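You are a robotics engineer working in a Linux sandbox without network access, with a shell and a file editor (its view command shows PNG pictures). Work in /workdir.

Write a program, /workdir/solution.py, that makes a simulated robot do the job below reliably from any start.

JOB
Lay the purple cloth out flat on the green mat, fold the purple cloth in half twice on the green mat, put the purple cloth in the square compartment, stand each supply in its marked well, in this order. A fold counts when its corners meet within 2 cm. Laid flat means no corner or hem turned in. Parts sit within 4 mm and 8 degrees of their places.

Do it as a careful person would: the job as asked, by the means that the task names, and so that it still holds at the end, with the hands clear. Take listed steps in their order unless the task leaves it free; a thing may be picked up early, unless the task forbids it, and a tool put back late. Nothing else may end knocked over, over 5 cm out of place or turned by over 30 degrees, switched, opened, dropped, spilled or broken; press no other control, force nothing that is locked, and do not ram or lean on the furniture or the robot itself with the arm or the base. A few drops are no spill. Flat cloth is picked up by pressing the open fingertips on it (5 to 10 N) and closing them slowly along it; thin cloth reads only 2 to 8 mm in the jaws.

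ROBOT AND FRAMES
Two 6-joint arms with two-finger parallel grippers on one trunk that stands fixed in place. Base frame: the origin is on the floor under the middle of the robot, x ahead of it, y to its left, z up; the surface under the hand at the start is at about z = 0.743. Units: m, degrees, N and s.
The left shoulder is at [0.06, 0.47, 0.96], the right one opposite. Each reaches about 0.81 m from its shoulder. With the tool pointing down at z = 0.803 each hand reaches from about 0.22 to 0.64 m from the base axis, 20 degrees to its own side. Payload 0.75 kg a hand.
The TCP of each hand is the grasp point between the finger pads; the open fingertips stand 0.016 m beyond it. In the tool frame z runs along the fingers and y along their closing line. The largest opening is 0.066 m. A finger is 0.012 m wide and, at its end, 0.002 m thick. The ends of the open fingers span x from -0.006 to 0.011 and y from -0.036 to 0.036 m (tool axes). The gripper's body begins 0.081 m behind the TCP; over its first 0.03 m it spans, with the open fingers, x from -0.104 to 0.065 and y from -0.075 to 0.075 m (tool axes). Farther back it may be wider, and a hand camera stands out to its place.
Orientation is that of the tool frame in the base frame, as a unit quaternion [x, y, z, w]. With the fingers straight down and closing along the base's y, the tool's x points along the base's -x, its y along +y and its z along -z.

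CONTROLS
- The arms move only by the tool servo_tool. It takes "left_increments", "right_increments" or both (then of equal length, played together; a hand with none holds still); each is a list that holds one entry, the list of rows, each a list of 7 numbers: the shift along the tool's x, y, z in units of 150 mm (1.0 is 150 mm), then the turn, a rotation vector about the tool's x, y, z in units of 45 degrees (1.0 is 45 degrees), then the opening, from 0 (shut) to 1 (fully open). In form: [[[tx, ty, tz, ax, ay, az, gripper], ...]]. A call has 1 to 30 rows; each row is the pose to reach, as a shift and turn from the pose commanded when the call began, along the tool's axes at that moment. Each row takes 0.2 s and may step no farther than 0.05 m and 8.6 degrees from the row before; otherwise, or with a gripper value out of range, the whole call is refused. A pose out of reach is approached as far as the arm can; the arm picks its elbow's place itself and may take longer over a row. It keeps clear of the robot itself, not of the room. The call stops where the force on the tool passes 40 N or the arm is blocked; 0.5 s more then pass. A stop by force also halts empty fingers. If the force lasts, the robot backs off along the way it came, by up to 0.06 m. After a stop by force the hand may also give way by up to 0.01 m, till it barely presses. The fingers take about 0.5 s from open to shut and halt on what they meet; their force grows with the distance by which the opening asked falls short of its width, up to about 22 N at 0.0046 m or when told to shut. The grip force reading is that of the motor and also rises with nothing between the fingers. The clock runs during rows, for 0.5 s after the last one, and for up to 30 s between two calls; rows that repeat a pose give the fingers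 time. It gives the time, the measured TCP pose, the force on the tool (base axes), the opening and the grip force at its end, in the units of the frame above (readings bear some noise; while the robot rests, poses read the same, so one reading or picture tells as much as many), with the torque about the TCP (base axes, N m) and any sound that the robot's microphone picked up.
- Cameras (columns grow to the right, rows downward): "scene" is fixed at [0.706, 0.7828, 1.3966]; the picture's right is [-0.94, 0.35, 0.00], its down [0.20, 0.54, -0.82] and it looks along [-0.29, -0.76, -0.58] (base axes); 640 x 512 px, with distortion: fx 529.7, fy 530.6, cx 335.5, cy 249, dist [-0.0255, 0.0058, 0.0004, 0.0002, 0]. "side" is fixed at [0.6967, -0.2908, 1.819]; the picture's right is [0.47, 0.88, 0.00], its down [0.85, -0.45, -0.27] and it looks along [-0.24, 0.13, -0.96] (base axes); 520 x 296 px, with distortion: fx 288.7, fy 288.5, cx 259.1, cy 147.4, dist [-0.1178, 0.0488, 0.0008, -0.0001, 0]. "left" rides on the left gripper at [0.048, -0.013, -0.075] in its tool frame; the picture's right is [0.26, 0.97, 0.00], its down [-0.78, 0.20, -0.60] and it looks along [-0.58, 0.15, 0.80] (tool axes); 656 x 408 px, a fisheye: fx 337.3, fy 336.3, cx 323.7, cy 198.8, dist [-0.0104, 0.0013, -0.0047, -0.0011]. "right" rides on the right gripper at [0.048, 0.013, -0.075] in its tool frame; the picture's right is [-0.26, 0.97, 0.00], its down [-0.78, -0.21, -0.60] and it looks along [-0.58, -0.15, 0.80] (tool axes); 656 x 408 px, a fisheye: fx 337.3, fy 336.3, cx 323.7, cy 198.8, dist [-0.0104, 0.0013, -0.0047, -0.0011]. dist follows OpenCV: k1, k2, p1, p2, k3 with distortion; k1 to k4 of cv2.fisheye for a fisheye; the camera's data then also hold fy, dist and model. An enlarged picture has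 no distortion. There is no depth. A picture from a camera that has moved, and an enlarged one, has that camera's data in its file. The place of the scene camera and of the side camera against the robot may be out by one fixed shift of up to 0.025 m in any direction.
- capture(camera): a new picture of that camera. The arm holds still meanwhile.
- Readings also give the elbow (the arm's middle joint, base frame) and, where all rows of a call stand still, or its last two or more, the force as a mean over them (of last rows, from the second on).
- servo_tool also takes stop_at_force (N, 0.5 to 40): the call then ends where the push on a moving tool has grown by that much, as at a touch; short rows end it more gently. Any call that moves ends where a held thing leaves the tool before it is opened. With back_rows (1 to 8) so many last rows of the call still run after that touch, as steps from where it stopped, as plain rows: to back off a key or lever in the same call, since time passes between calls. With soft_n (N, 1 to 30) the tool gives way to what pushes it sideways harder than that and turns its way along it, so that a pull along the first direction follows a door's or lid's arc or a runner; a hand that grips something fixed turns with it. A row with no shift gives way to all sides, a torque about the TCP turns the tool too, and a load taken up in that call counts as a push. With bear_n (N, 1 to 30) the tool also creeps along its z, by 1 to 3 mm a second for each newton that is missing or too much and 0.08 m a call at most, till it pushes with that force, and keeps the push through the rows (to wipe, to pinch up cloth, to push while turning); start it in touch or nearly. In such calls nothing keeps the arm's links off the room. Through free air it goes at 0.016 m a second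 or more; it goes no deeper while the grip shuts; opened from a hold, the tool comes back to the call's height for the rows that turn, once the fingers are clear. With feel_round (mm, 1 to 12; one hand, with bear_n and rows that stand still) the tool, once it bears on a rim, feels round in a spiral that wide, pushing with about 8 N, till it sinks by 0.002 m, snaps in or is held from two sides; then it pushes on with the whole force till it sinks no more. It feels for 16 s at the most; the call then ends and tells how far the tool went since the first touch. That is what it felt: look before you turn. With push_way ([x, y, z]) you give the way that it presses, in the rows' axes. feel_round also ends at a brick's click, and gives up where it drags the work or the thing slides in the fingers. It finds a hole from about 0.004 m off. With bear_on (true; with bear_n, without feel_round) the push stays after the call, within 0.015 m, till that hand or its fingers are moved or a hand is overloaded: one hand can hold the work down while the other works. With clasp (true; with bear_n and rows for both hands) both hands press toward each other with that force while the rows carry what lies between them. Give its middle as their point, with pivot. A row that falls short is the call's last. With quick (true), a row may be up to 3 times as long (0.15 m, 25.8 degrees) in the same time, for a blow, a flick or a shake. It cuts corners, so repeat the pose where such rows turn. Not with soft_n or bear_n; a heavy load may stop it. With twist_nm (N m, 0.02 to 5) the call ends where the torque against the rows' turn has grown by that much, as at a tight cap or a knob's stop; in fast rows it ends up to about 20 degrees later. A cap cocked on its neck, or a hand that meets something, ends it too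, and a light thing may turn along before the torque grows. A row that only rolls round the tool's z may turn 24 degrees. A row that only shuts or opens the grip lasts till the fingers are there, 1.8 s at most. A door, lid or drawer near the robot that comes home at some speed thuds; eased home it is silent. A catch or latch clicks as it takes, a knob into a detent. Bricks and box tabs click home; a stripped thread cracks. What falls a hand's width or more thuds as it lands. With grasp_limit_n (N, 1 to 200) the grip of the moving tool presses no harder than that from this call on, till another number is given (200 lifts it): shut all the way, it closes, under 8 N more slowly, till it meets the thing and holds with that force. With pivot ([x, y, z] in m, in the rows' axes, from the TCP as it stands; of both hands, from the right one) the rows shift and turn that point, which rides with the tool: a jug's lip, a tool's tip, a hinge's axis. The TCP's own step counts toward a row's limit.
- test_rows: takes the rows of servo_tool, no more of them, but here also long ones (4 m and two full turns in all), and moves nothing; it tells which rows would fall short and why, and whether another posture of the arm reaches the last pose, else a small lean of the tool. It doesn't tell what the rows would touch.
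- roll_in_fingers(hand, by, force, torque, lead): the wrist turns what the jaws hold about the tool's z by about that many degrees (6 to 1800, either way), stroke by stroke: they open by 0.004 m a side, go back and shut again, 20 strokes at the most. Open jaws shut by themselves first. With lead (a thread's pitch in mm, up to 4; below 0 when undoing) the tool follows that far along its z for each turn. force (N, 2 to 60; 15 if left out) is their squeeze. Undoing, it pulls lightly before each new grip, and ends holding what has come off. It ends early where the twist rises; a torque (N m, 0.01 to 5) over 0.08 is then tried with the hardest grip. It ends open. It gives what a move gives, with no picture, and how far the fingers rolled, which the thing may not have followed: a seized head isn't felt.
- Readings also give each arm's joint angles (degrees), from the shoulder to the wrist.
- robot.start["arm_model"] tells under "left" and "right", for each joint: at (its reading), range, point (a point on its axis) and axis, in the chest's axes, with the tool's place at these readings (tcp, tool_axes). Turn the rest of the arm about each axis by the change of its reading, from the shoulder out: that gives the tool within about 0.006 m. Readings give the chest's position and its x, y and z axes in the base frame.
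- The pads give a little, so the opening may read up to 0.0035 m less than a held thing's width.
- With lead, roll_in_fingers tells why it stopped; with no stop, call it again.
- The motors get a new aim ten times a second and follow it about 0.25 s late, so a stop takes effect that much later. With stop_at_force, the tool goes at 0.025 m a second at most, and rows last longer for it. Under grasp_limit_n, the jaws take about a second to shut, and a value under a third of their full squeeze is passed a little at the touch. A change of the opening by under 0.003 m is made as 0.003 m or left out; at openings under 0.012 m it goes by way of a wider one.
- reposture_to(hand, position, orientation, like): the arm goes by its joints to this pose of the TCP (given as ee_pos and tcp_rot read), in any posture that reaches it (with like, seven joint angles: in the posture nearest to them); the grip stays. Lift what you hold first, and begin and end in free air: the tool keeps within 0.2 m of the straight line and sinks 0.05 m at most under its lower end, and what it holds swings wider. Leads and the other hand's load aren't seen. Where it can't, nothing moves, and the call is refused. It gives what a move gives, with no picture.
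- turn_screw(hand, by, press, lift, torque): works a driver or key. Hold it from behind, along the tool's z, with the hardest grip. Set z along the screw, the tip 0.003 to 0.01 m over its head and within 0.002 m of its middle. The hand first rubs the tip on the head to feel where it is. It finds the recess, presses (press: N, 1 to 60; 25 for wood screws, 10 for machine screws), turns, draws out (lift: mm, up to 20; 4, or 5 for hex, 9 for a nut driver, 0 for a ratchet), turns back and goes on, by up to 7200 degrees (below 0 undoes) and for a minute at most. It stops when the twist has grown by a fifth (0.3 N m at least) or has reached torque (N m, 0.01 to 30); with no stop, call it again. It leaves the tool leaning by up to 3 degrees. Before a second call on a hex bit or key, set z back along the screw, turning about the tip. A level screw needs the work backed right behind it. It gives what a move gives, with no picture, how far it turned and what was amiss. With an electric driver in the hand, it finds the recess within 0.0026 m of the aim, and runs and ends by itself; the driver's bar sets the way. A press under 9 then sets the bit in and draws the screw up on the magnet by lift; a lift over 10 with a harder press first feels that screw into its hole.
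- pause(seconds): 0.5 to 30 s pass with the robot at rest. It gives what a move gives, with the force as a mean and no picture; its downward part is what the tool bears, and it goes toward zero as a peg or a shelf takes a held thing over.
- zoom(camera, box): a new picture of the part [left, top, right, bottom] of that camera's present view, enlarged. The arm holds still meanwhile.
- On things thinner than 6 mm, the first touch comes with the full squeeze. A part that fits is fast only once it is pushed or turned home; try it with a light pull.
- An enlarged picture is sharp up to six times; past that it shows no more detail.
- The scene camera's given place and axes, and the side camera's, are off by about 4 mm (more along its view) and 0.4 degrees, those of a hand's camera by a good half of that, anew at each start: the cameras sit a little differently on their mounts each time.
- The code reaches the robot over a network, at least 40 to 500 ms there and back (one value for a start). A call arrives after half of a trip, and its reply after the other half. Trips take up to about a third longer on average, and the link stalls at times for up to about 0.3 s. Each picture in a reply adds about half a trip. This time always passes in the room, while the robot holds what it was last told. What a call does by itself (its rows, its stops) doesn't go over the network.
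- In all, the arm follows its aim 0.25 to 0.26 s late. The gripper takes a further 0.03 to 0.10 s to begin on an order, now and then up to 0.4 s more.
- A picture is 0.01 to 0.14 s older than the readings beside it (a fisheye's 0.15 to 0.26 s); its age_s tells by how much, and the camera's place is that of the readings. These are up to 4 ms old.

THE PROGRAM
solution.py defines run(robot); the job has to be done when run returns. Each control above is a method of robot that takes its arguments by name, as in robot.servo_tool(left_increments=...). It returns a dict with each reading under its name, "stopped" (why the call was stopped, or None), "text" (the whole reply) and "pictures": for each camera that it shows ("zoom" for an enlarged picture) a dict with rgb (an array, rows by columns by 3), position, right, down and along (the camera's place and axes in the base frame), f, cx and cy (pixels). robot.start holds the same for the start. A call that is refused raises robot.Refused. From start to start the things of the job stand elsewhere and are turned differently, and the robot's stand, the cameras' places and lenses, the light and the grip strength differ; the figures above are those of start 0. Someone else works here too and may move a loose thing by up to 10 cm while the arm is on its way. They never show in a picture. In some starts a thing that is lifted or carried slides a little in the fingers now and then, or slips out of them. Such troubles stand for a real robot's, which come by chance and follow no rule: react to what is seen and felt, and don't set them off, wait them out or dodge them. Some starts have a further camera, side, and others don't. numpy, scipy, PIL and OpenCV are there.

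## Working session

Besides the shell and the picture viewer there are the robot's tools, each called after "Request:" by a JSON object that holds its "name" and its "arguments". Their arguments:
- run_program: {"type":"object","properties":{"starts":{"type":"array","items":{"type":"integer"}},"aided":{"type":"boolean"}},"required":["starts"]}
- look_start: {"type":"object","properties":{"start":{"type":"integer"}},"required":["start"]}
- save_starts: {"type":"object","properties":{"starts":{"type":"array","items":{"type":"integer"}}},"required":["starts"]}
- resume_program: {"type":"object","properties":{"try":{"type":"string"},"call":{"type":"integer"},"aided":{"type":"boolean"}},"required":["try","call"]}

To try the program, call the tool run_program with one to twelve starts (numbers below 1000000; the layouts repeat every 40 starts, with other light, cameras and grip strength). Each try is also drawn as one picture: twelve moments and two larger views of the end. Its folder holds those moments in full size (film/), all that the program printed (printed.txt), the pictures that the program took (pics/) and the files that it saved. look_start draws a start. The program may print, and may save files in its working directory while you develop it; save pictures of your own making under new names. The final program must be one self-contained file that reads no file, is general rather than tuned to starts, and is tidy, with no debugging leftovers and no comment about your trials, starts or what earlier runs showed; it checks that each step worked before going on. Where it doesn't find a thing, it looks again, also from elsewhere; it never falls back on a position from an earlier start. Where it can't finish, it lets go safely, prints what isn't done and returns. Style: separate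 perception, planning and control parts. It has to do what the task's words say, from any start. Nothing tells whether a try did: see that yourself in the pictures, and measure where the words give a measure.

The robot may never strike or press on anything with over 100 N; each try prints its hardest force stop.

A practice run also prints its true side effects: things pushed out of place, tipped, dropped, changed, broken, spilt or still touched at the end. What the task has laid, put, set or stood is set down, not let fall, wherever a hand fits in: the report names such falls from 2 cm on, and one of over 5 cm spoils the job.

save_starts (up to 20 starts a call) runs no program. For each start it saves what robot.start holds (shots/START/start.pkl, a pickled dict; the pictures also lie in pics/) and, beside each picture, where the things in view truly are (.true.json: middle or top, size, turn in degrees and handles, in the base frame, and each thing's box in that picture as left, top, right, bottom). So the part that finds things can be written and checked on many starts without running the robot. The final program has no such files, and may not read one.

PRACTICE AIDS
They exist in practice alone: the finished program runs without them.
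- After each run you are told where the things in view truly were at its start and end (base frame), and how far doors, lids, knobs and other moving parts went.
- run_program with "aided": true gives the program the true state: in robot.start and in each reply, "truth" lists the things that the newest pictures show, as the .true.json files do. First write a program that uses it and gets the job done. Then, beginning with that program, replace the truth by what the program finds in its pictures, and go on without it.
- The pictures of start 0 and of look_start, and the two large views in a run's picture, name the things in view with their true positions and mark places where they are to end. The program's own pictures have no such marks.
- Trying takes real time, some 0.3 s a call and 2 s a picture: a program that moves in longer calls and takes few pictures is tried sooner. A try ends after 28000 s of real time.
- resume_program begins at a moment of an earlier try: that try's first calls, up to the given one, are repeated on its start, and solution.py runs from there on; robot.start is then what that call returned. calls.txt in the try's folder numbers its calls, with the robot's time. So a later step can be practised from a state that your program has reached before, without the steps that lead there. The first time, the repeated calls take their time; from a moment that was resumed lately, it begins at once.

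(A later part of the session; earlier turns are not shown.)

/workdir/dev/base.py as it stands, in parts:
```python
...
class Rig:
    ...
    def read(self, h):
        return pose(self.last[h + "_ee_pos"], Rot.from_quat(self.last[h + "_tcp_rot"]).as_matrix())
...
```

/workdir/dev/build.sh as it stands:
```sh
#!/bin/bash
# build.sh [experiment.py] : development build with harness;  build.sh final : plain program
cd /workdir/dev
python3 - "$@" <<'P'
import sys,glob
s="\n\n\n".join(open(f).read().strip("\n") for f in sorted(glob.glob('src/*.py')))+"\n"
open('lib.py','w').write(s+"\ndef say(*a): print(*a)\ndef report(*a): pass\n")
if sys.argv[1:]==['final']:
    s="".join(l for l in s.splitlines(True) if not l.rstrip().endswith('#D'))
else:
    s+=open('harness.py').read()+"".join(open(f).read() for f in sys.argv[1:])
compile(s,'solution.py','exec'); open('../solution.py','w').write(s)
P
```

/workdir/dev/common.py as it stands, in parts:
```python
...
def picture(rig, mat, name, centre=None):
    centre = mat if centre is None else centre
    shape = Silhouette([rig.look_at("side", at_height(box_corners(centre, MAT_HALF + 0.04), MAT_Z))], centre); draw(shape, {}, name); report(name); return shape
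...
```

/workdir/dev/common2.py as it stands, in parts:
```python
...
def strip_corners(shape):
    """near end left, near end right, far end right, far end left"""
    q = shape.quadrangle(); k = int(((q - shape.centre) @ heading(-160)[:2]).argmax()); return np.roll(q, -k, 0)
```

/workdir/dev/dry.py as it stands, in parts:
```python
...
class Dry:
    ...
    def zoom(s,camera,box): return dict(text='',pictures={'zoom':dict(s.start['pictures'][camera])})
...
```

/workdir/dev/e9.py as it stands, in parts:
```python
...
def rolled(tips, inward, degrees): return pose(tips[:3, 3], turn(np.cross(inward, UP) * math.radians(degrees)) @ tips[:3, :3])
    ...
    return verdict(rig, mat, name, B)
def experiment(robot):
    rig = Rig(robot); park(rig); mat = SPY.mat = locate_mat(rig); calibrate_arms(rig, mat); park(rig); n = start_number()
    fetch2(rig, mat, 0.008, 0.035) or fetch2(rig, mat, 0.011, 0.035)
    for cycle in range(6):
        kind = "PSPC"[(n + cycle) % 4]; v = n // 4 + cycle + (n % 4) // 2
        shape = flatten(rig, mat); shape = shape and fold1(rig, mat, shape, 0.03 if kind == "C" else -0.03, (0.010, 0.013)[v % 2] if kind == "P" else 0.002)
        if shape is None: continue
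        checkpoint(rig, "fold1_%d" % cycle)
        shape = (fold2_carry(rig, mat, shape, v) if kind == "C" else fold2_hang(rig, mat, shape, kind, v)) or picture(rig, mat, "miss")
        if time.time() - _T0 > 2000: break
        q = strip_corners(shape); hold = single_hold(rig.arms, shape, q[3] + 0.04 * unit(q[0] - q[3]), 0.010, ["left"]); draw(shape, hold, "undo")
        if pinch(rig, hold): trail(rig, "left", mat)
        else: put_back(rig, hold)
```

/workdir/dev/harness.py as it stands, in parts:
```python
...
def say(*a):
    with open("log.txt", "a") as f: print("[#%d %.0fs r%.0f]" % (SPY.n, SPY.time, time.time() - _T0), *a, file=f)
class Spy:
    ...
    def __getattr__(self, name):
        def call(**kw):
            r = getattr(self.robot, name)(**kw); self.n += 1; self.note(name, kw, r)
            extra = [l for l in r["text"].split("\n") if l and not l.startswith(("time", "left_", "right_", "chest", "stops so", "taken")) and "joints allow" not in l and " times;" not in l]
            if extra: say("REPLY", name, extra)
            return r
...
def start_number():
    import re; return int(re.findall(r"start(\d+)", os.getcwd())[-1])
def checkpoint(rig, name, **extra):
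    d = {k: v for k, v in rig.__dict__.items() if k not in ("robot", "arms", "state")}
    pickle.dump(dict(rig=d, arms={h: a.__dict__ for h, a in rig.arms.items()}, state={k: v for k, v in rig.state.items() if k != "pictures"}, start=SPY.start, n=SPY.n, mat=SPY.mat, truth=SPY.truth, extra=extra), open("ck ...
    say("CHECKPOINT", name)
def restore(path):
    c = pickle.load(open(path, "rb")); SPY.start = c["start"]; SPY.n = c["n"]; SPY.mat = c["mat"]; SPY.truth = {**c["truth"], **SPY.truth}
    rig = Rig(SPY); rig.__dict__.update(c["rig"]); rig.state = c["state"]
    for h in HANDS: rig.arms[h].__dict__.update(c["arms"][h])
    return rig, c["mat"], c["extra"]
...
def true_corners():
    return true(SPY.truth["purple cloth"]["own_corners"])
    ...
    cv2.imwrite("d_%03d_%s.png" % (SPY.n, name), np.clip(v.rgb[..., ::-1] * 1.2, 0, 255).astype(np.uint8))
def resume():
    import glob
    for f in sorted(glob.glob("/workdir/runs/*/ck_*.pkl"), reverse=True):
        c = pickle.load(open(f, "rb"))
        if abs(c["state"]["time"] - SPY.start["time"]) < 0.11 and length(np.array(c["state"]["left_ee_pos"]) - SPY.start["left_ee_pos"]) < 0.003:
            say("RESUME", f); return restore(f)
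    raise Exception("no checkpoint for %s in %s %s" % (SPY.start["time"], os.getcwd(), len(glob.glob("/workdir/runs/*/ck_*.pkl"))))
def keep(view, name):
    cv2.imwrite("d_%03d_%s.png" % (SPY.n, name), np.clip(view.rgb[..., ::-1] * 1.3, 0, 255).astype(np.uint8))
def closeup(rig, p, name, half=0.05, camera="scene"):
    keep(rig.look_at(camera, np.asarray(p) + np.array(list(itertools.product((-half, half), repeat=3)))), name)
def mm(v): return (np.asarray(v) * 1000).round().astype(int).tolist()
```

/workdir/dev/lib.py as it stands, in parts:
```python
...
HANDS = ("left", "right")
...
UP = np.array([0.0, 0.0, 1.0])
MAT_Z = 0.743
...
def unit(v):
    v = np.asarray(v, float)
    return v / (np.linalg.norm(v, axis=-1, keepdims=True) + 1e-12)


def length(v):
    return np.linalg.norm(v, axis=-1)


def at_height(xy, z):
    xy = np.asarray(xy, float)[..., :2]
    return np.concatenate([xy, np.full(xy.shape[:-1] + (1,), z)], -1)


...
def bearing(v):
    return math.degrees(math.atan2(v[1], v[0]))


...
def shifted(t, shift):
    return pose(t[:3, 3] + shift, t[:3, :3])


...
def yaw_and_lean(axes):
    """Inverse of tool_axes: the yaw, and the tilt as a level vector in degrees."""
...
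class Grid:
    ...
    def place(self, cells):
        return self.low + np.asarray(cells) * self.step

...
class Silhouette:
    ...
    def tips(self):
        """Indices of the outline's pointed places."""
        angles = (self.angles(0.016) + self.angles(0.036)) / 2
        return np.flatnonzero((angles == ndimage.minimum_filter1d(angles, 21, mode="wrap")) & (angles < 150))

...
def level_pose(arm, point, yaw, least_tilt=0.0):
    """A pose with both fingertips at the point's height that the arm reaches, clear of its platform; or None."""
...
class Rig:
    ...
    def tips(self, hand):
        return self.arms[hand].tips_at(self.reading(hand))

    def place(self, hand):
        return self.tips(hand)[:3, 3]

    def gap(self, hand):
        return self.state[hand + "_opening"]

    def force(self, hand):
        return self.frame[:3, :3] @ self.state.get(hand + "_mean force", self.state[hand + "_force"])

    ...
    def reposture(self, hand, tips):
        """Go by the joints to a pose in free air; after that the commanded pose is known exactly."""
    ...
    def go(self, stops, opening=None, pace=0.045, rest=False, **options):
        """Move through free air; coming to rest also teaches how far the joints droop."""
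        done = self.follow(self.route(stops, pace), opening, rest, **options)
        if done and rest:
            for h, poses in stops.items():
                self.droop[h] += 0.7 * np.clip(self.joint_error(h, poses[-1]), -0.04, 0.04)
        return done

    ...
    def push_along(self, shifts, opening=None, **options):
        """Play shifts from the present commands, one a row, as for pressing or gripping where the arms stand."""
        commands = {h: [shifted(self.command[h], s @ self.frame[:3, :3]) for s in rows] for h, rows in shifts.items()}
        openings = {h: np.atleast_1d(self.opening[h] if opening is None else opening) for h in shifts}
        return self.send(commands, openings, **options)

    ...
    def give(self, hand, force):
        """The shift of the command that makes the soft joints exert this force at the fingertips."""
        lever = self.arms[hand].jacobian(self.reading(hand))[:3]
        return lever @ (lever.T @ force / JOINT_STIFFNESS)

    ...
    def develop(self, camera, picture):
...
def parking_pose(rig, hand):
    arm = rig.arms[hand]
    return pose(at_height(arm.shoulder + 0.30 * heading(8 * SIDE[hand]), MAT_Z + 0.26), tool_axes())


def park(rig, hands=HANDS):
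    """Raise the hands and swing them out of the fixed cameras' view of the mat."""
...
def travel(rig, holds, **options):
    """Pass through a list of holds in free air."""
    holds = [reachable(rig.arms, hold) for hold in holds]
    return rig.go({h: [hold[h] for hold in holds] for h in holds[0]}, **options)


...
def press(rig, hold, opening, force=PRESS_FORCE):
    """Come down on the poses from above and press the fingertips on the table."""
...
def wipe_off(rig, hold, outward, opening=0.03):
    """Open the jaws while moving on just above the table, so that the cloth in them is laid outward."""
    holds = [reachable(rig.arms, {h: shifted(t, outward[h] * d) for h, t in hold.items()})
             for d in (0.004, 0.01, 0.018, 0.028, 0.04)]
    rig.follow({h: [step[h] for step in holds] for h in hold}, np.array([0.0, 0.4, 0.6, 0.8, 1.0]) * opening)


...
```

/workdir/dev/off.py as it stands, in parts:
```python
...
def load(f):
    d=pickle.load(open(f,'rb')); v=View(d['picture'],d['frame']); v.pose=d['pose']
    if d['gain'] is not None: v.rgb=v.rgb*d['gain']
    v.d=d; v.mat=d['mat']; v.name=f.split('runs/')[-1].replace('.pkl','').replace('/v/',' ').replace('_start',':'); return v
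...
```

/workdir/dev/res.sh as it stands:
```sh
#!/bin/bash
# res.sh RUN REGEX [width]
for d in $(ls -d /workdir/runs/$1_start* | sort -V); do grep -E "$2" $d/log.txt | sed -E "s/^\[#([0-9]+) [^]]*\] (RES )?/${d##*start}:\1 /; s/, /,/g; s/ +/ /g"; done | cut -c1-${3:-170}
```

View /workdir/pics/m.png

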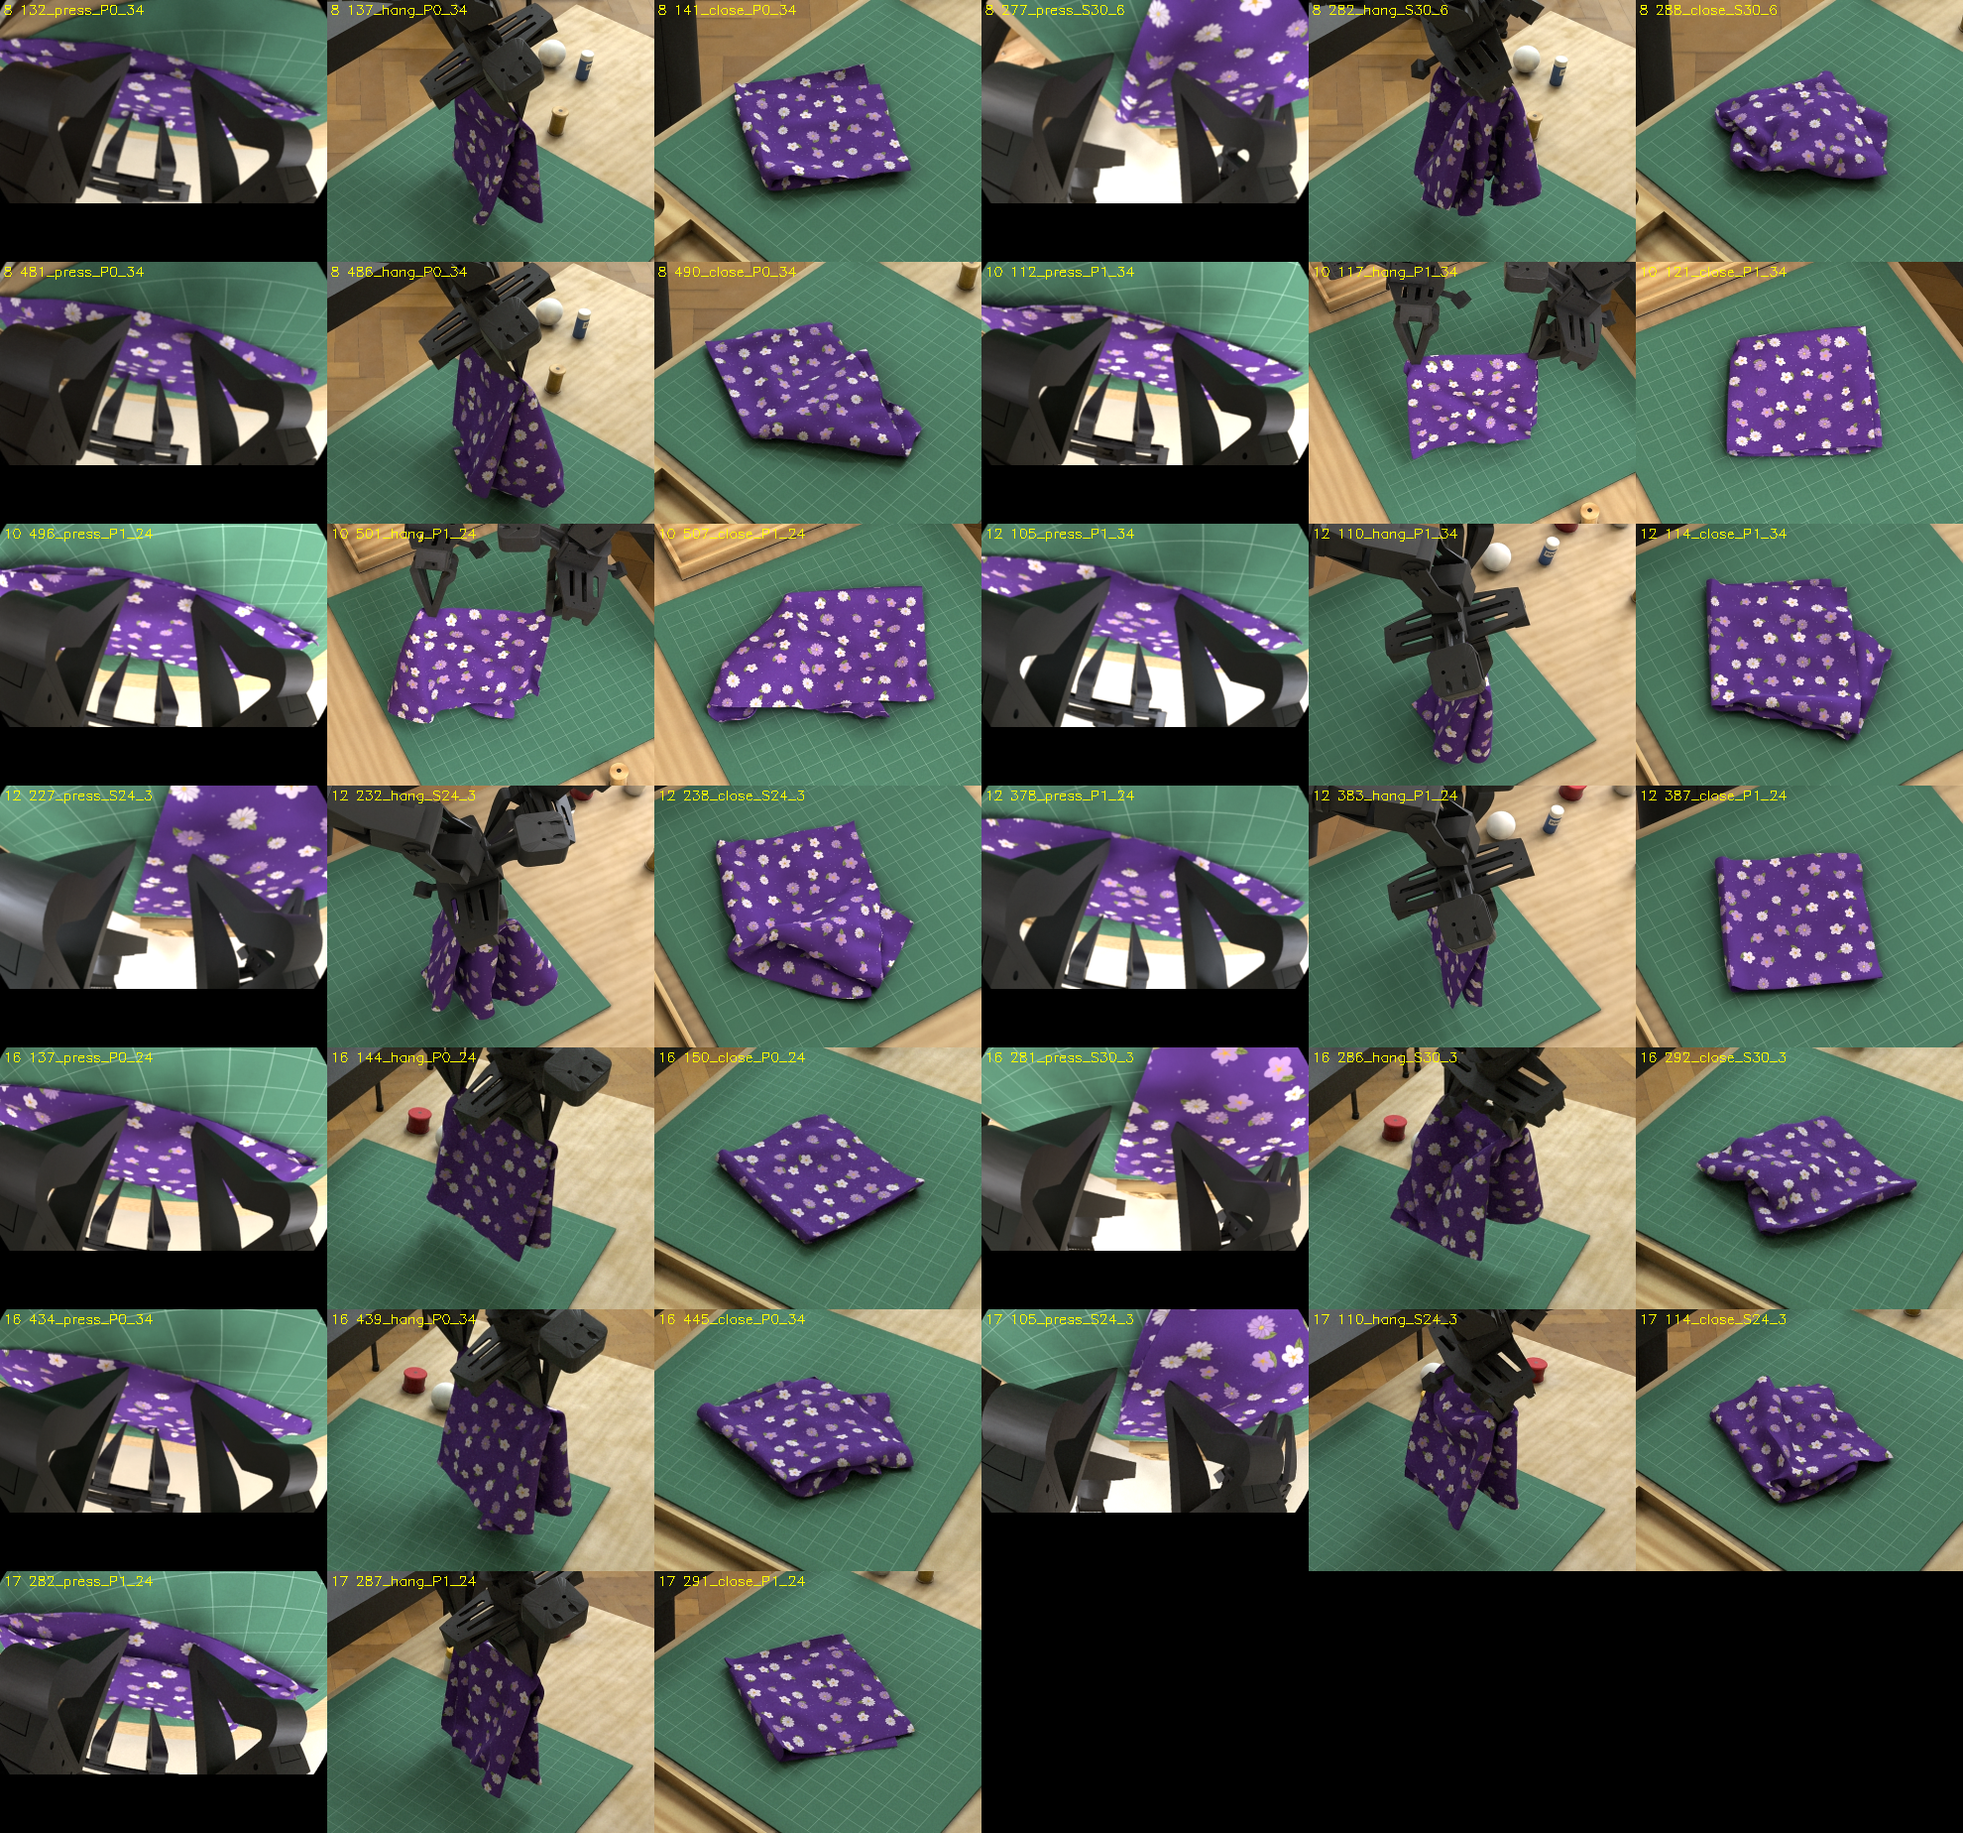

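```bash
cd /workdir/dev; ./res.sh 015 'RES (carry|    pinched|   pinched)' 150 | grep -A1 carry | grep -v '^--'; python3 - <<'E'
s=open('harness.py').read()
a=s.index("def resume():"); b=s.index("def keep(")
s=s[:a]+'''def resume():
    import glob
    for f in sorted(glob.glob("/workdir/runs/*/log.pkl"), reverse=True):
        cks = glob.glob(f[:-7] + "ck_*.pkl")
        if not cks or "start%d/" % start_number() not in f and "start%d_" % start_number() not in f: continue
        for n, _, _, r in pickle.load(open(f, "rb")):
            if "left_ee_pos" in r and abs(r["time"] - SPY.start["time"]) < 2.0 and length(np.array(r["left_ee_pos"]) - SPY.start["left_ee_pos"]) < 0.002:
                say("RESUME", f); now = SPY.start; rig, mat, _ = restore(cks[0]); rig.state = now; SPY.n = 0
                for h in HANDS: rig.opening[h] = float(np.clip(now[h + "_opening"], 0, 0.066)); rig.reposture(h, parking_pose(rig, h))
                checkpoint(rig, "resumed"); return rig, mat
    raise Exception("no checkpoint for %s in %s" % (SPY.start["time"], os.getcwd()))
'''+s[b:]
s=s.replace('''        def call(**kw):
''','''        def call(**kw):
            if time.time() - _T0 > globals().get("DEADLINE", 2400): raise TimeoutError("practice time limit")
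''')
open('harness.py','w').write(s)
E
python3 - <<'E'
s=open('/workdir/dev/e9.py').read()
open('/workdir/dev/common3.py','w').write(s[:s.index("def experiment")])
E
cat > e10.py <<'E'
def between(rig, h, name):
    pic = SPY.start["pictures"][h]; cx = 328 + (10 if h == "left" else -18)
    keep(rig.develop(h, rig.robot.zoom(camera=h, box=[cx - 130, 50, cx + 130, 240])["pictures"]["zoom"]), name)
def film_pinch(rig, mat, h, point, way, opening, roll, name, sweep=True, yaw=None, tilt=0, force=9.0):
    t = level_pose(rig.arms[h], point, yaw, tilt); hold = {h: rolled(t, way, roll)}; B = np.array([np.cross(way, UP), way, UP])
    cs = true_corners(); ks = length(cs - point).argsort()[:2]; ks = ks[cs[ks, 2].argsort()]
    def state(tag): between(rig, h, name + "_" + tag); say("RES", name, tag, rig.gap(h), "tip", mm(B @ (rig.place(h) - point)), "F", (B @ rig.force(h)).round(), "c", mm((true_corners()[ks] - point) @ B.T))
    press(rig, hold, opening, force); state("press"); say("RES tilt", length(yaw_and_lean(t[:3, :3])[1])); w0 = opening; s = way * sweep
    for w in (0.75 * opening, 0.5 * opening, 0.012):
        rig.push_along({h: [s * (w0 - x) / 2 for x in np.linspace(w0, w, 3)[1:]]}, np.linspace(w0, w, 3)[1:]); w0 = w; state("%d" % (w * 1000))
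    rig.push_along({h: [s * 0.003 + rig.give(h, UP * force * ease) for ease in (0.4, 0.6, 0.7, 0.7)]}, [0.01, 0.0]); state("shut")
    rig.go({h: [shifted(rig.tips(h), UP * 0.035)]}, pace=0.01); state("up")
    rig.go({h: [shifted(rig.tips(h), -UP * 0.03)]}); wipe_off(rig, {h: rig.tips(h)}, {h: -way}, 0.04); travel(rig, [{h: shifted(rig.tips(h), UP * 0.08)}])
def experiment(robot):
    rig, mat = resume(); shape = picture(rig, mat, "F1")
    q = strip_corners(shape); d = at_height(unit(q[3] + q[2] - q[0] - q[1]), 0); e = np.cross(d, UP); P = lambda p: at_height(p, MAT_Z)
    film_pinch(rig, mat, "left", P(q[3]) + 0.018 * e - d * 0.011, -d, 0.038, 4, "A", yaw=bearing(e)); park(rig)
    film_pinch(rig, mat, "right", P(q[0]) + 0.018 * e + d * 0.02, d, 0.056, 3, "B", yaw=bearing(e)); park(rig)
    film_pinch(rig, mat, "left", P(q[0] + q[3]) * [0.5, 0.5, 1] + 0.018 * e, d, 0.05, 0, "C", False, yaw=bearing(e)); park(rig); picture(rig, mat, "end")
E
./build.sh common.py common2.py common3.py e10.py; sed -n 98,106p ../runs/015_start9/calls.txt | cut -c1-120
```

```text
9:394 carry C32_3
9:402 pinched [0.009,0.009] [[-24,0,4],[-18,-4,4]]
10:214 carry C32_3
10:221 pinched [0.0022,0.0022] [[-29,-20,-22],[-28,3,5]]
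11:359 carry C20_6
11:367 pinched [0.0027,0.005] [[-17,-1,-4],[-14,-1,17]]
14:467 carry C20_3
14:475 pinched [0.0021,0.003] [[-14,-13,-22],[-19,0,9]]
17:497 carry C32_6
17:505 pinched [0.0021,0.0023] [[-26,-12,-24],[-30,-5,3]]
18:552 carry C32_6
18:560 pinched [0.003,0.0046] [[-20,0,13],[-7,0,-4]]
19:97 carry C20_3
19:105 pinched [0.002,0.0095] [[6,-17,-23],[-4,-1,20]]
98 177.4 s servo_tool
99 179.1 s pause
100 182.4 s servo_tool
101 184.6 s servo_tool
102 189.6 s servo_tool
103 189.7 s zoom
104 194.8 s servo_tool
105 196.1 s servo_tool
106 197.4 s servo_tool
```

```bash
cd /workdir/dev; ls -la . src; grep -n "CHECKPOINT" ../runs/015_start9/log.txt; sed -n 95,112p ../runs/015_start9/calls.txt | cut -c1-200
```

```text
.:
total 908
drwxr-xr-x 3 agent agent   4096 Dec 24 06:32 .
drwxr-xr-x 7 agent agent   4096 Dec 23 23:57 ..
-rw-r--r-- 1 agent agent   2441 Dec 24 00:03 a1.py
-rw-r--r-- 1 agent agent   1587 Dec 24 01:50 a10.py
-rw-r--r-- 1 agent agent    844 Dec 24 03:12 a11.py
-rw-r--r-- 1 agent agent    957 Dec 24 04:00 a12.py
-rw-r--r-- 1 agent agent   3970 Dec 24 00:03 a2.py
-rw-r--r-- 1 agent agent   2175 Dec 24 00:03 a3.py
-rw-r--r-- 1 agent agent   1207 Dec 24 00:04 a4.py
-rw-r--r-- 1 agent agent   3169 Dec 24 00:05 a5.py
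-rw-r--r-- 1 agent agent   1476 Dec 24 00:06 a6.py
-rw-r--r-- 1 agent agent    432 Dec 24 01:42 a7.py
-rw-r--r-- 1 agent agent    656 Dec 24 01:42 a8.py
-rw-r--r-- 1 agent agent    836 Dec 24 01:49 a9.py
-rw-r--r-- 1 agent agent   8081 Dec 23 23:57 base.py
-rwxr-xr-x 1 agent agent    587 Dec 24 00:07 build.sh
-rw-r--r-- 1 agent agent 613975 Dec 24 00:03 cal.pkl
-rw-r--r-- 1 agent agent   2160 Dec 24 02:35 common.py
-rw-r--r-- 1 agent agent   5935 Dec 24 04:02 common2.py
-rw-r--r-- 1 agent agent  12872 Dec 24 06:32 common3.py
-rw-r--r-- 1 agent agent   3312 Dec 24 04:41 dry.py
-rw-r--r-- 1 agent agent   4263 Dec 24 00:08 e1.py
-rw-r--r-- 1 agent agent   2034 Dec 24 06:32 e10.py
-rw-r--r-- 1 agent agent    296 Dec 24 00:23 e2.py
-rw-r--r-- 1 agent agent   3003 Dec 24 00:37 e3.py
-rw-r--r-- 1 agent agent   4499 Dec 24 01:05 e4.py
-rw-r--r-- 1 agent agent   7217 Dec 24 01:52 e5.py
-rw-r--r-- 1 agent agent   1318 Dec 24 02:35 e6.py
-rw-r--r-- 1 agent agent  14106 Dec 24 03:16 e7.py
-rw-r--r-- 1 agent agent   9196 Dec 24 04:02 e8.py
-rw-r--r-- 1 agent agent  13836 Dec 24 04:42 e9.py
-rw-r--r-- 1 agent agent   2063 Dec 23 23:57 e_cal.py
-rw-r--r-- 1 agent agent    342 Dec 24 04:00 fz.py
-rw-r--r-- 1 agent agent   6075 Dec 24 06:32 harness.py
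-rwxr-xr-x 1 agent agent    531 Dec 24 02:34 lg.sh
-rw-r--r-- 1 agent agent  57267 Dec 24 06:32 lib.py
-rw-r--r-- 1 agent agent    808 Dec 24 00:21 off.py
-rwxr-xr-x 1 agent agent    225 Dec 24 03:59 res.sh
-rw-r--r-- 1 agent agent    538 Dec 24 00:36 seq.py
-rw-r--r-- 1 agent agent    578 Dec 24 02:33 seq2.py
drwxr-xr-x 2 agent agent   4096 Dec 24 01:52 src
-rw-r--r-- 1 agent agent   1072 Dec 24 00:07 t1.py
-rw-r--r-- 1 agent agent    797 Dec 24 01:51 t2.py
-rw-r--r-- 1 agent agent    542 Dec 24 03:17 t3.py
-rw-r--r-- 1 agent agent    420 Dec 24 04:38 t4.py
-rw-r--r-- 1 agent agent    440 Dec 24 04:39 t5.py
-rw-r--r-- 1 agent agent    635 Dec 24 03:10 tr.py
-rw-r--r-- 1 agent agent    907 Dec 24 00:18 vm.py

src:
total 76
drwxr-xr-x 2 agent agent  4096 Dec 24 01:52 .
drwxr-xr-x 3 agent agent  4096 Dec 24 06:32 ..
-rw-r--r-- 1 agent agent  3737 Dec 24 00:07 10_geometry.py
-rw-r--r-- 1 agent agent 11478 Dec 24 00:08 20_view.py
-rw-r--r-- 1 agent agent  5334 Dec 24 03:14 30_cloth_view.py
-rw-r--r-- 1 agent agent  7525 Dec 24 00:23 40_arm.py
-rw-r--r-- 1 agent agent  6684 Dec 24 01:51 50_cloth_plan.py
-rw-r--r-- 1 agent agent  9608 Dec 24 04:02 60_rig.py
-rw-r--r-- 1 agent agent  3739 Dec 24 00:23 70_calibrate.py
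-rw-r--r-- 1 agent agent  9103 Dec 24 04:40 75_cloth_moves.py
42:[#103 190s r621] CHECKPOINT fold1_0
122:[#255 466s r1348] CHECKPOINT fold1_1
191:[#394 742s r2336] CHECKPOINT fold1_2
95 169.0 s servo_tool
96 171.4 s servo_tool
97 173.5 s servo_tool
98 177.4 s servo_tool
99 179.1 s pause
100 182.4 s servo_tool
101 184.6 s servo_tool
102 189.6 s servo_tool
103 189.7 s zoom
104 194.8 s servo_tool
105 196.1 s servo_tool
106 197.4 s servo_tool
107 198.4 s servo_tool
108 199.3 s servo_tool
109 200.4 s servo_tool
110 200.5 s capture
111 202.5 s servo_tool
112 204.5 s servo_tool
```

```bash
cd /workdir/dev; cat harness.py; cat e10.py
```

```text
# ---------------- development harness (not part of the final program)
import os, pickle, time, traceback
np.set_printoptions(suppress=True, precision=4, linewidth=200)
_T0 = time.time()
def say(*a):
    with open("log.txt", "a") as f: print("[#%d %.0fs r%.0f]" % (SPY.n, SPY.time, time.time() - _T0), *a, file=f)
class Spy:
    def __init__(self, robot):
        self.robot = robot; self.start = dict(robot.start); self.Refused = robot.Refused; self.n = 0; self.time = 0; self.truth = {}; self.entries = []; self.mat = None
        self.note("start", {}, robot.start)
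    def note(self, name, kw, r):
        for t in r.get("truth", []): self.truth[t["name"]] = t
        self.time = r.get("time", self.time)
        self.entries.append((self.n, name, kw, {k: v for k, v in r.items() if k != "pictures"}))
    def __getattr__(self, name):
        def call(**kw):
            if time.time() - _T0 > globals().get("DEADLINE", 2400): raise TimeoutError("practice time limit")
            r = getattr(self.robot, name)(**kw); self.n += 1; self.note(name, kw, r)
            extra = [l for l in r["text"].split("\n") if l and not l.startswith(("time", "left_", "right_", "chest", "stops so", "taken")) and "joints allow" not in l and " times;" not in l]
            if extra: say("REPLY", name, extra)
            return r
        return call
_develop = Rig.develop
def _keep(self, camera, picture):
    view = _develop(self, camera, picture)
    if not any(picture is p for p in self.robot.start["pictures"].values()):
        os.makedirs("v", exist_ok=True); view.tag = "%03d_%s" % (SPY.n, camera)
        pickle.dump(dict(picture=picture, pose=view.pose, gain=self.gain[camera], truth=dict(SPY.truth), frame=self.frame, mat=getattr(SPY, "mat", None), tips={h: self.tips(h) for h in HANDS}, gap={h: self.gap(h) for h in HANDS}), open("v/%s.pkl" % view.tag, "wb"))
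    return view
Rig.develop = _keep
def start_number():
    import re; return int(re.findall(r"start(\d+)", os.getcwd())[-1])
def checkpoint(rig, name, **extra):
    d = {k: v for k, v in rig.__dict__.items() if k not in ("robot", "arms", "state")}
    pickle.dump(dict(rig=d, arms={h: a.__dict__ for h, a in rig.arms.items()}, state={k: v for k, v in rig.state.items() if k != "pictures"}, start=SPY.start, n=SPY.n, mat=SPY.mat, truth=SPY.truth, extra=extra), open("ck_%s.pkl" % name, "wb"))
    say("CHECKPOINT", name)
def restore(path):
    c = pickle.load(open(path, "rb")); SPY.start = c["start"]; SPY.n = c["n"]; SPY.mat = c["mat"]; SPY.truth = {**c["truth"], **SPY.truth}
    rig = Rig(SPY); rig.__dict__.update(c["rig"]); rig.state = c["state"]
    for h in HANDS: rig.arms[h].__dict__.update(c["arms"][h])
    return rig, c["mat"], c["extra"]
def true(points):
    return np.array(points) - np.array(SPY.truth["green mat"]["top"]) + SPY.mat
def true_corners():
    return true(SPY.truth["purple cloth"]["own_corners"])
def report(tag):
    if "purple cloth" in SPY.truth: say(tag, "open", SPY.truth["purple cloth"]["lies_open"], "corners(mm, mat)", ((true_corners() - SPY.mat) * 1000).round().astype(int).tolist())
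_main = globals().get("run")
def run(robot):
    global SPY
    SPY = Spy(robot)
    try: (globals().get("experiment") or _main)(SPY)
    except Exception: say(traceback.format_exc()); print(traceback.format_exc().strip().split("\n")[-1][:200])
    finally: say("END"); pickle.dump(SPY.entries, open("log.pkl", "wb"))
def err(rig, goals):
    return {h[0]: ((rig.place(h) - t[:3, 3]) * 1000).round(1).tolist() for h, t in goals.items()}
_sil = Silhouette.__init__
def _sil_keep(self, views, *a, **k):
    _sil(self, views, *a, **k); self.views = views
Silhouette.__init__ = _sil_keep
def draw(shape, hold, name, marks=()):
    g = Grid(shape.grid.xy.mean((0, 1)), min(0.25, shape.grid.xy.shape[0] * shape.grid.step / 2), 0.001); v = max(shape.views, key=lambda v: -v.pose[2, 2])
    im = np.ascontiguousarray(np.clip(v.from_above(v.rgb, at_height(g.xy, MAT_Z + 0.002)) * 1.2, 0, 255).astype(np.uint8)[..., ::-1])
    P = lambda p: tuple(int(round(x)) for x in g.cell(p))
    if shape.found:
        for p in shape.outline[::2]: cv2.circle(im, P(p), 0, (255, 255, 255))
    for h, t in hold.items(): cv2.line(im, P(t[:3, 3] - t[:3, 1] * 0.016), P(t[:3, 3] + t[:3, 1] * 0.016), (0, 255, 255) if h == "left" else (255, 255, 0), 3)
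    for p in marks: cv2.drawMarker(im, P(p), (0, 255, 0), 0, 8)
    if "purple cloth" in SPY.truth:
        for k, c in enumerate(true_corners()): cv2.circle(im, P(c), 4, (0, 0, 255) if k % 2 else (0, 160, 255), 2)
    cv2.imwrite("d_%03d_%s.png" % (SPY.n, name), im)
def snapshot(rig, mat, name):
    report(name)
    v = rig.look_at("scene", np.vstack([at_height(box_corners(mat, 0.2), MAT_Z), [rig.place(h) for h in HANDS]]))
    cv2.imwrite("d_%03d_%s.png" % (SPY.n, name), np.clip(v.rgb[..., ::-1] * 1.2, 0, 255).astype(np.uint8))
def resume():
    import glob
    for f in sorted(glob.glob("/workdir/runs/*/log.pkl"), reverse=True):
        cks = glob.glob(f[:-7] + "ck_*.pkl")
        if not cks or "start%d/" % start_number() not in f and "start%d_" % start_number() not in f: continue
        for n, _, _, r in pickle.load(open(f, "rb")):
            if "left_ee_pos" in r and abs(r["time"] - SPY.start["time"]) < 2.0 and length(np.array(r["left_ee_pos"]) - SPY.start["left_ee_pos"]) < 0.002:
                say("RESUME", f); now = SPY.start; rig, mat, _ = restore(cks[0]); rig.state = now; SPY.n = 0
                for h in HANDS: rig.opening[h] = float(np.clip(now[h + "_opening"], 0, 0.066)); rig.reposture(h, parking_pose(rig, h))
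                checkpoint(rig, "resumed"); return rig, mat
    raise Exception("no checkpoint for %s in %s" % (SPY.start["time"], os.getcwd()))
def keep(view, name):
    cv2.imwrite("d_%03d_%s.png" % (SPY.n, name), np.clip(view.rgb[..., ::-1] * 1.3, 0, 255).astype(np.uint8))
def closeup(rig, p, name, half=0.05, camera="scene"):
    keep(rig.look_at(camera, np.asarray(p) + np.array(list(itertools.product((-half, half), repeat=3)))), name)
def mm(v): return (np.asarray(v) * 1000).round().astype(int).tolist()
def between(rig, h, name):
    pic = SPY.start["pictures"][h]; cx = 328 + (10 if h == "left" else -18)
    keep(rig.develop(h, rig.robot.zoom(camera=h, box=[cx - 130, 50, cx + 130, 240])["pictures"]["zoom"]), name)
def film_pinch(rig, mat, h, point, way, opening, roll, name, sweep=True, yaw=None, tilt=0, force=9.0):
    t = level_pose(rig.arms[h], point, yaw, tilt); hold = {h: rolled(t, way, roll)}; B = np.array([np.cross(way, UP), way, UP])
    cs = true_corners(); ks = length(cs - point).argsort()[:2]; ks = ks[cs[ks, 2].argsort()]
    def state(tag): between(rig, h, name + "_" + tag); say("RES", name, tag, rig.gap(h), "tip", mm(B @ (rig.place(h) - point)), "F", (B @ rig.force(h)).round(), "c", mm((true_corners()[ks] - point) @ B.T))
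    press(rig, hold, opening, force); state("press"); say("RES tilt", length(yaw_and_lean(t[:3, :3])[1])); w0 = opening; s = way * sweep
    for w in (0.75 * opening, 0.5 * opening, 0.012):
        rig.push_along({h: [s * (w0 - x) / 2 for x in np.linspace(w0, w, 3)[1:]]}, np.linspace(w0, w, 3)[1:]); w0 = w; state("%d" % (w * 1000))
    rig.push_along({h: [s * 0.003 + rig.give(h, UP * force * ease) for ease in (0.4, 0.6, 0.7, 0.7)]}, [0.01, 0.0]); state("shut")
    rig.go({h: [shifted(rig.tips(h), UP * 0.035)]}, pace=0.01); state("up")
    rig.go({h: [shifted(rig.tips(h), -UP * 0.03)]}); wipe_off(rig, {h: rig.tips(h)}, {h: -way}, 0.04); travel(rig, [{h: shifted(rig.tips(h), UP * 0.08)}])
def experiment(robot):
    rig, mat = resume(); shape = picture(rig, mat, "F1")
    q = strip_corners(shape); d = at_height(unit(q[3] + q[2] - q[0] - q[1]), 0); e = np.cross(d, UP); P = lambda p: at_height(p, MAT_Z)
    film_pinch(rig, mat, "left", P(q[3]) + 0.018 * e - d * 0.011, -d, 0.038, 4, "A", yaw=bearing(e)); park(rig)
    film_pinch(rig, mat, "right", P(q[0]) + 0.018 * e + d * 0.02, d, 0.056, 3, "B", yaw=bearing(e)); park(rig)
    film_pinch(rig, mat, "left", P(q[0] + q[3]) * [0.5, 0.5, 1] + 0.018 * e, d, 0.05, 0, "C", False, yaw=bearing(e)); park(rig); picture(rig, mat, "end")
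```

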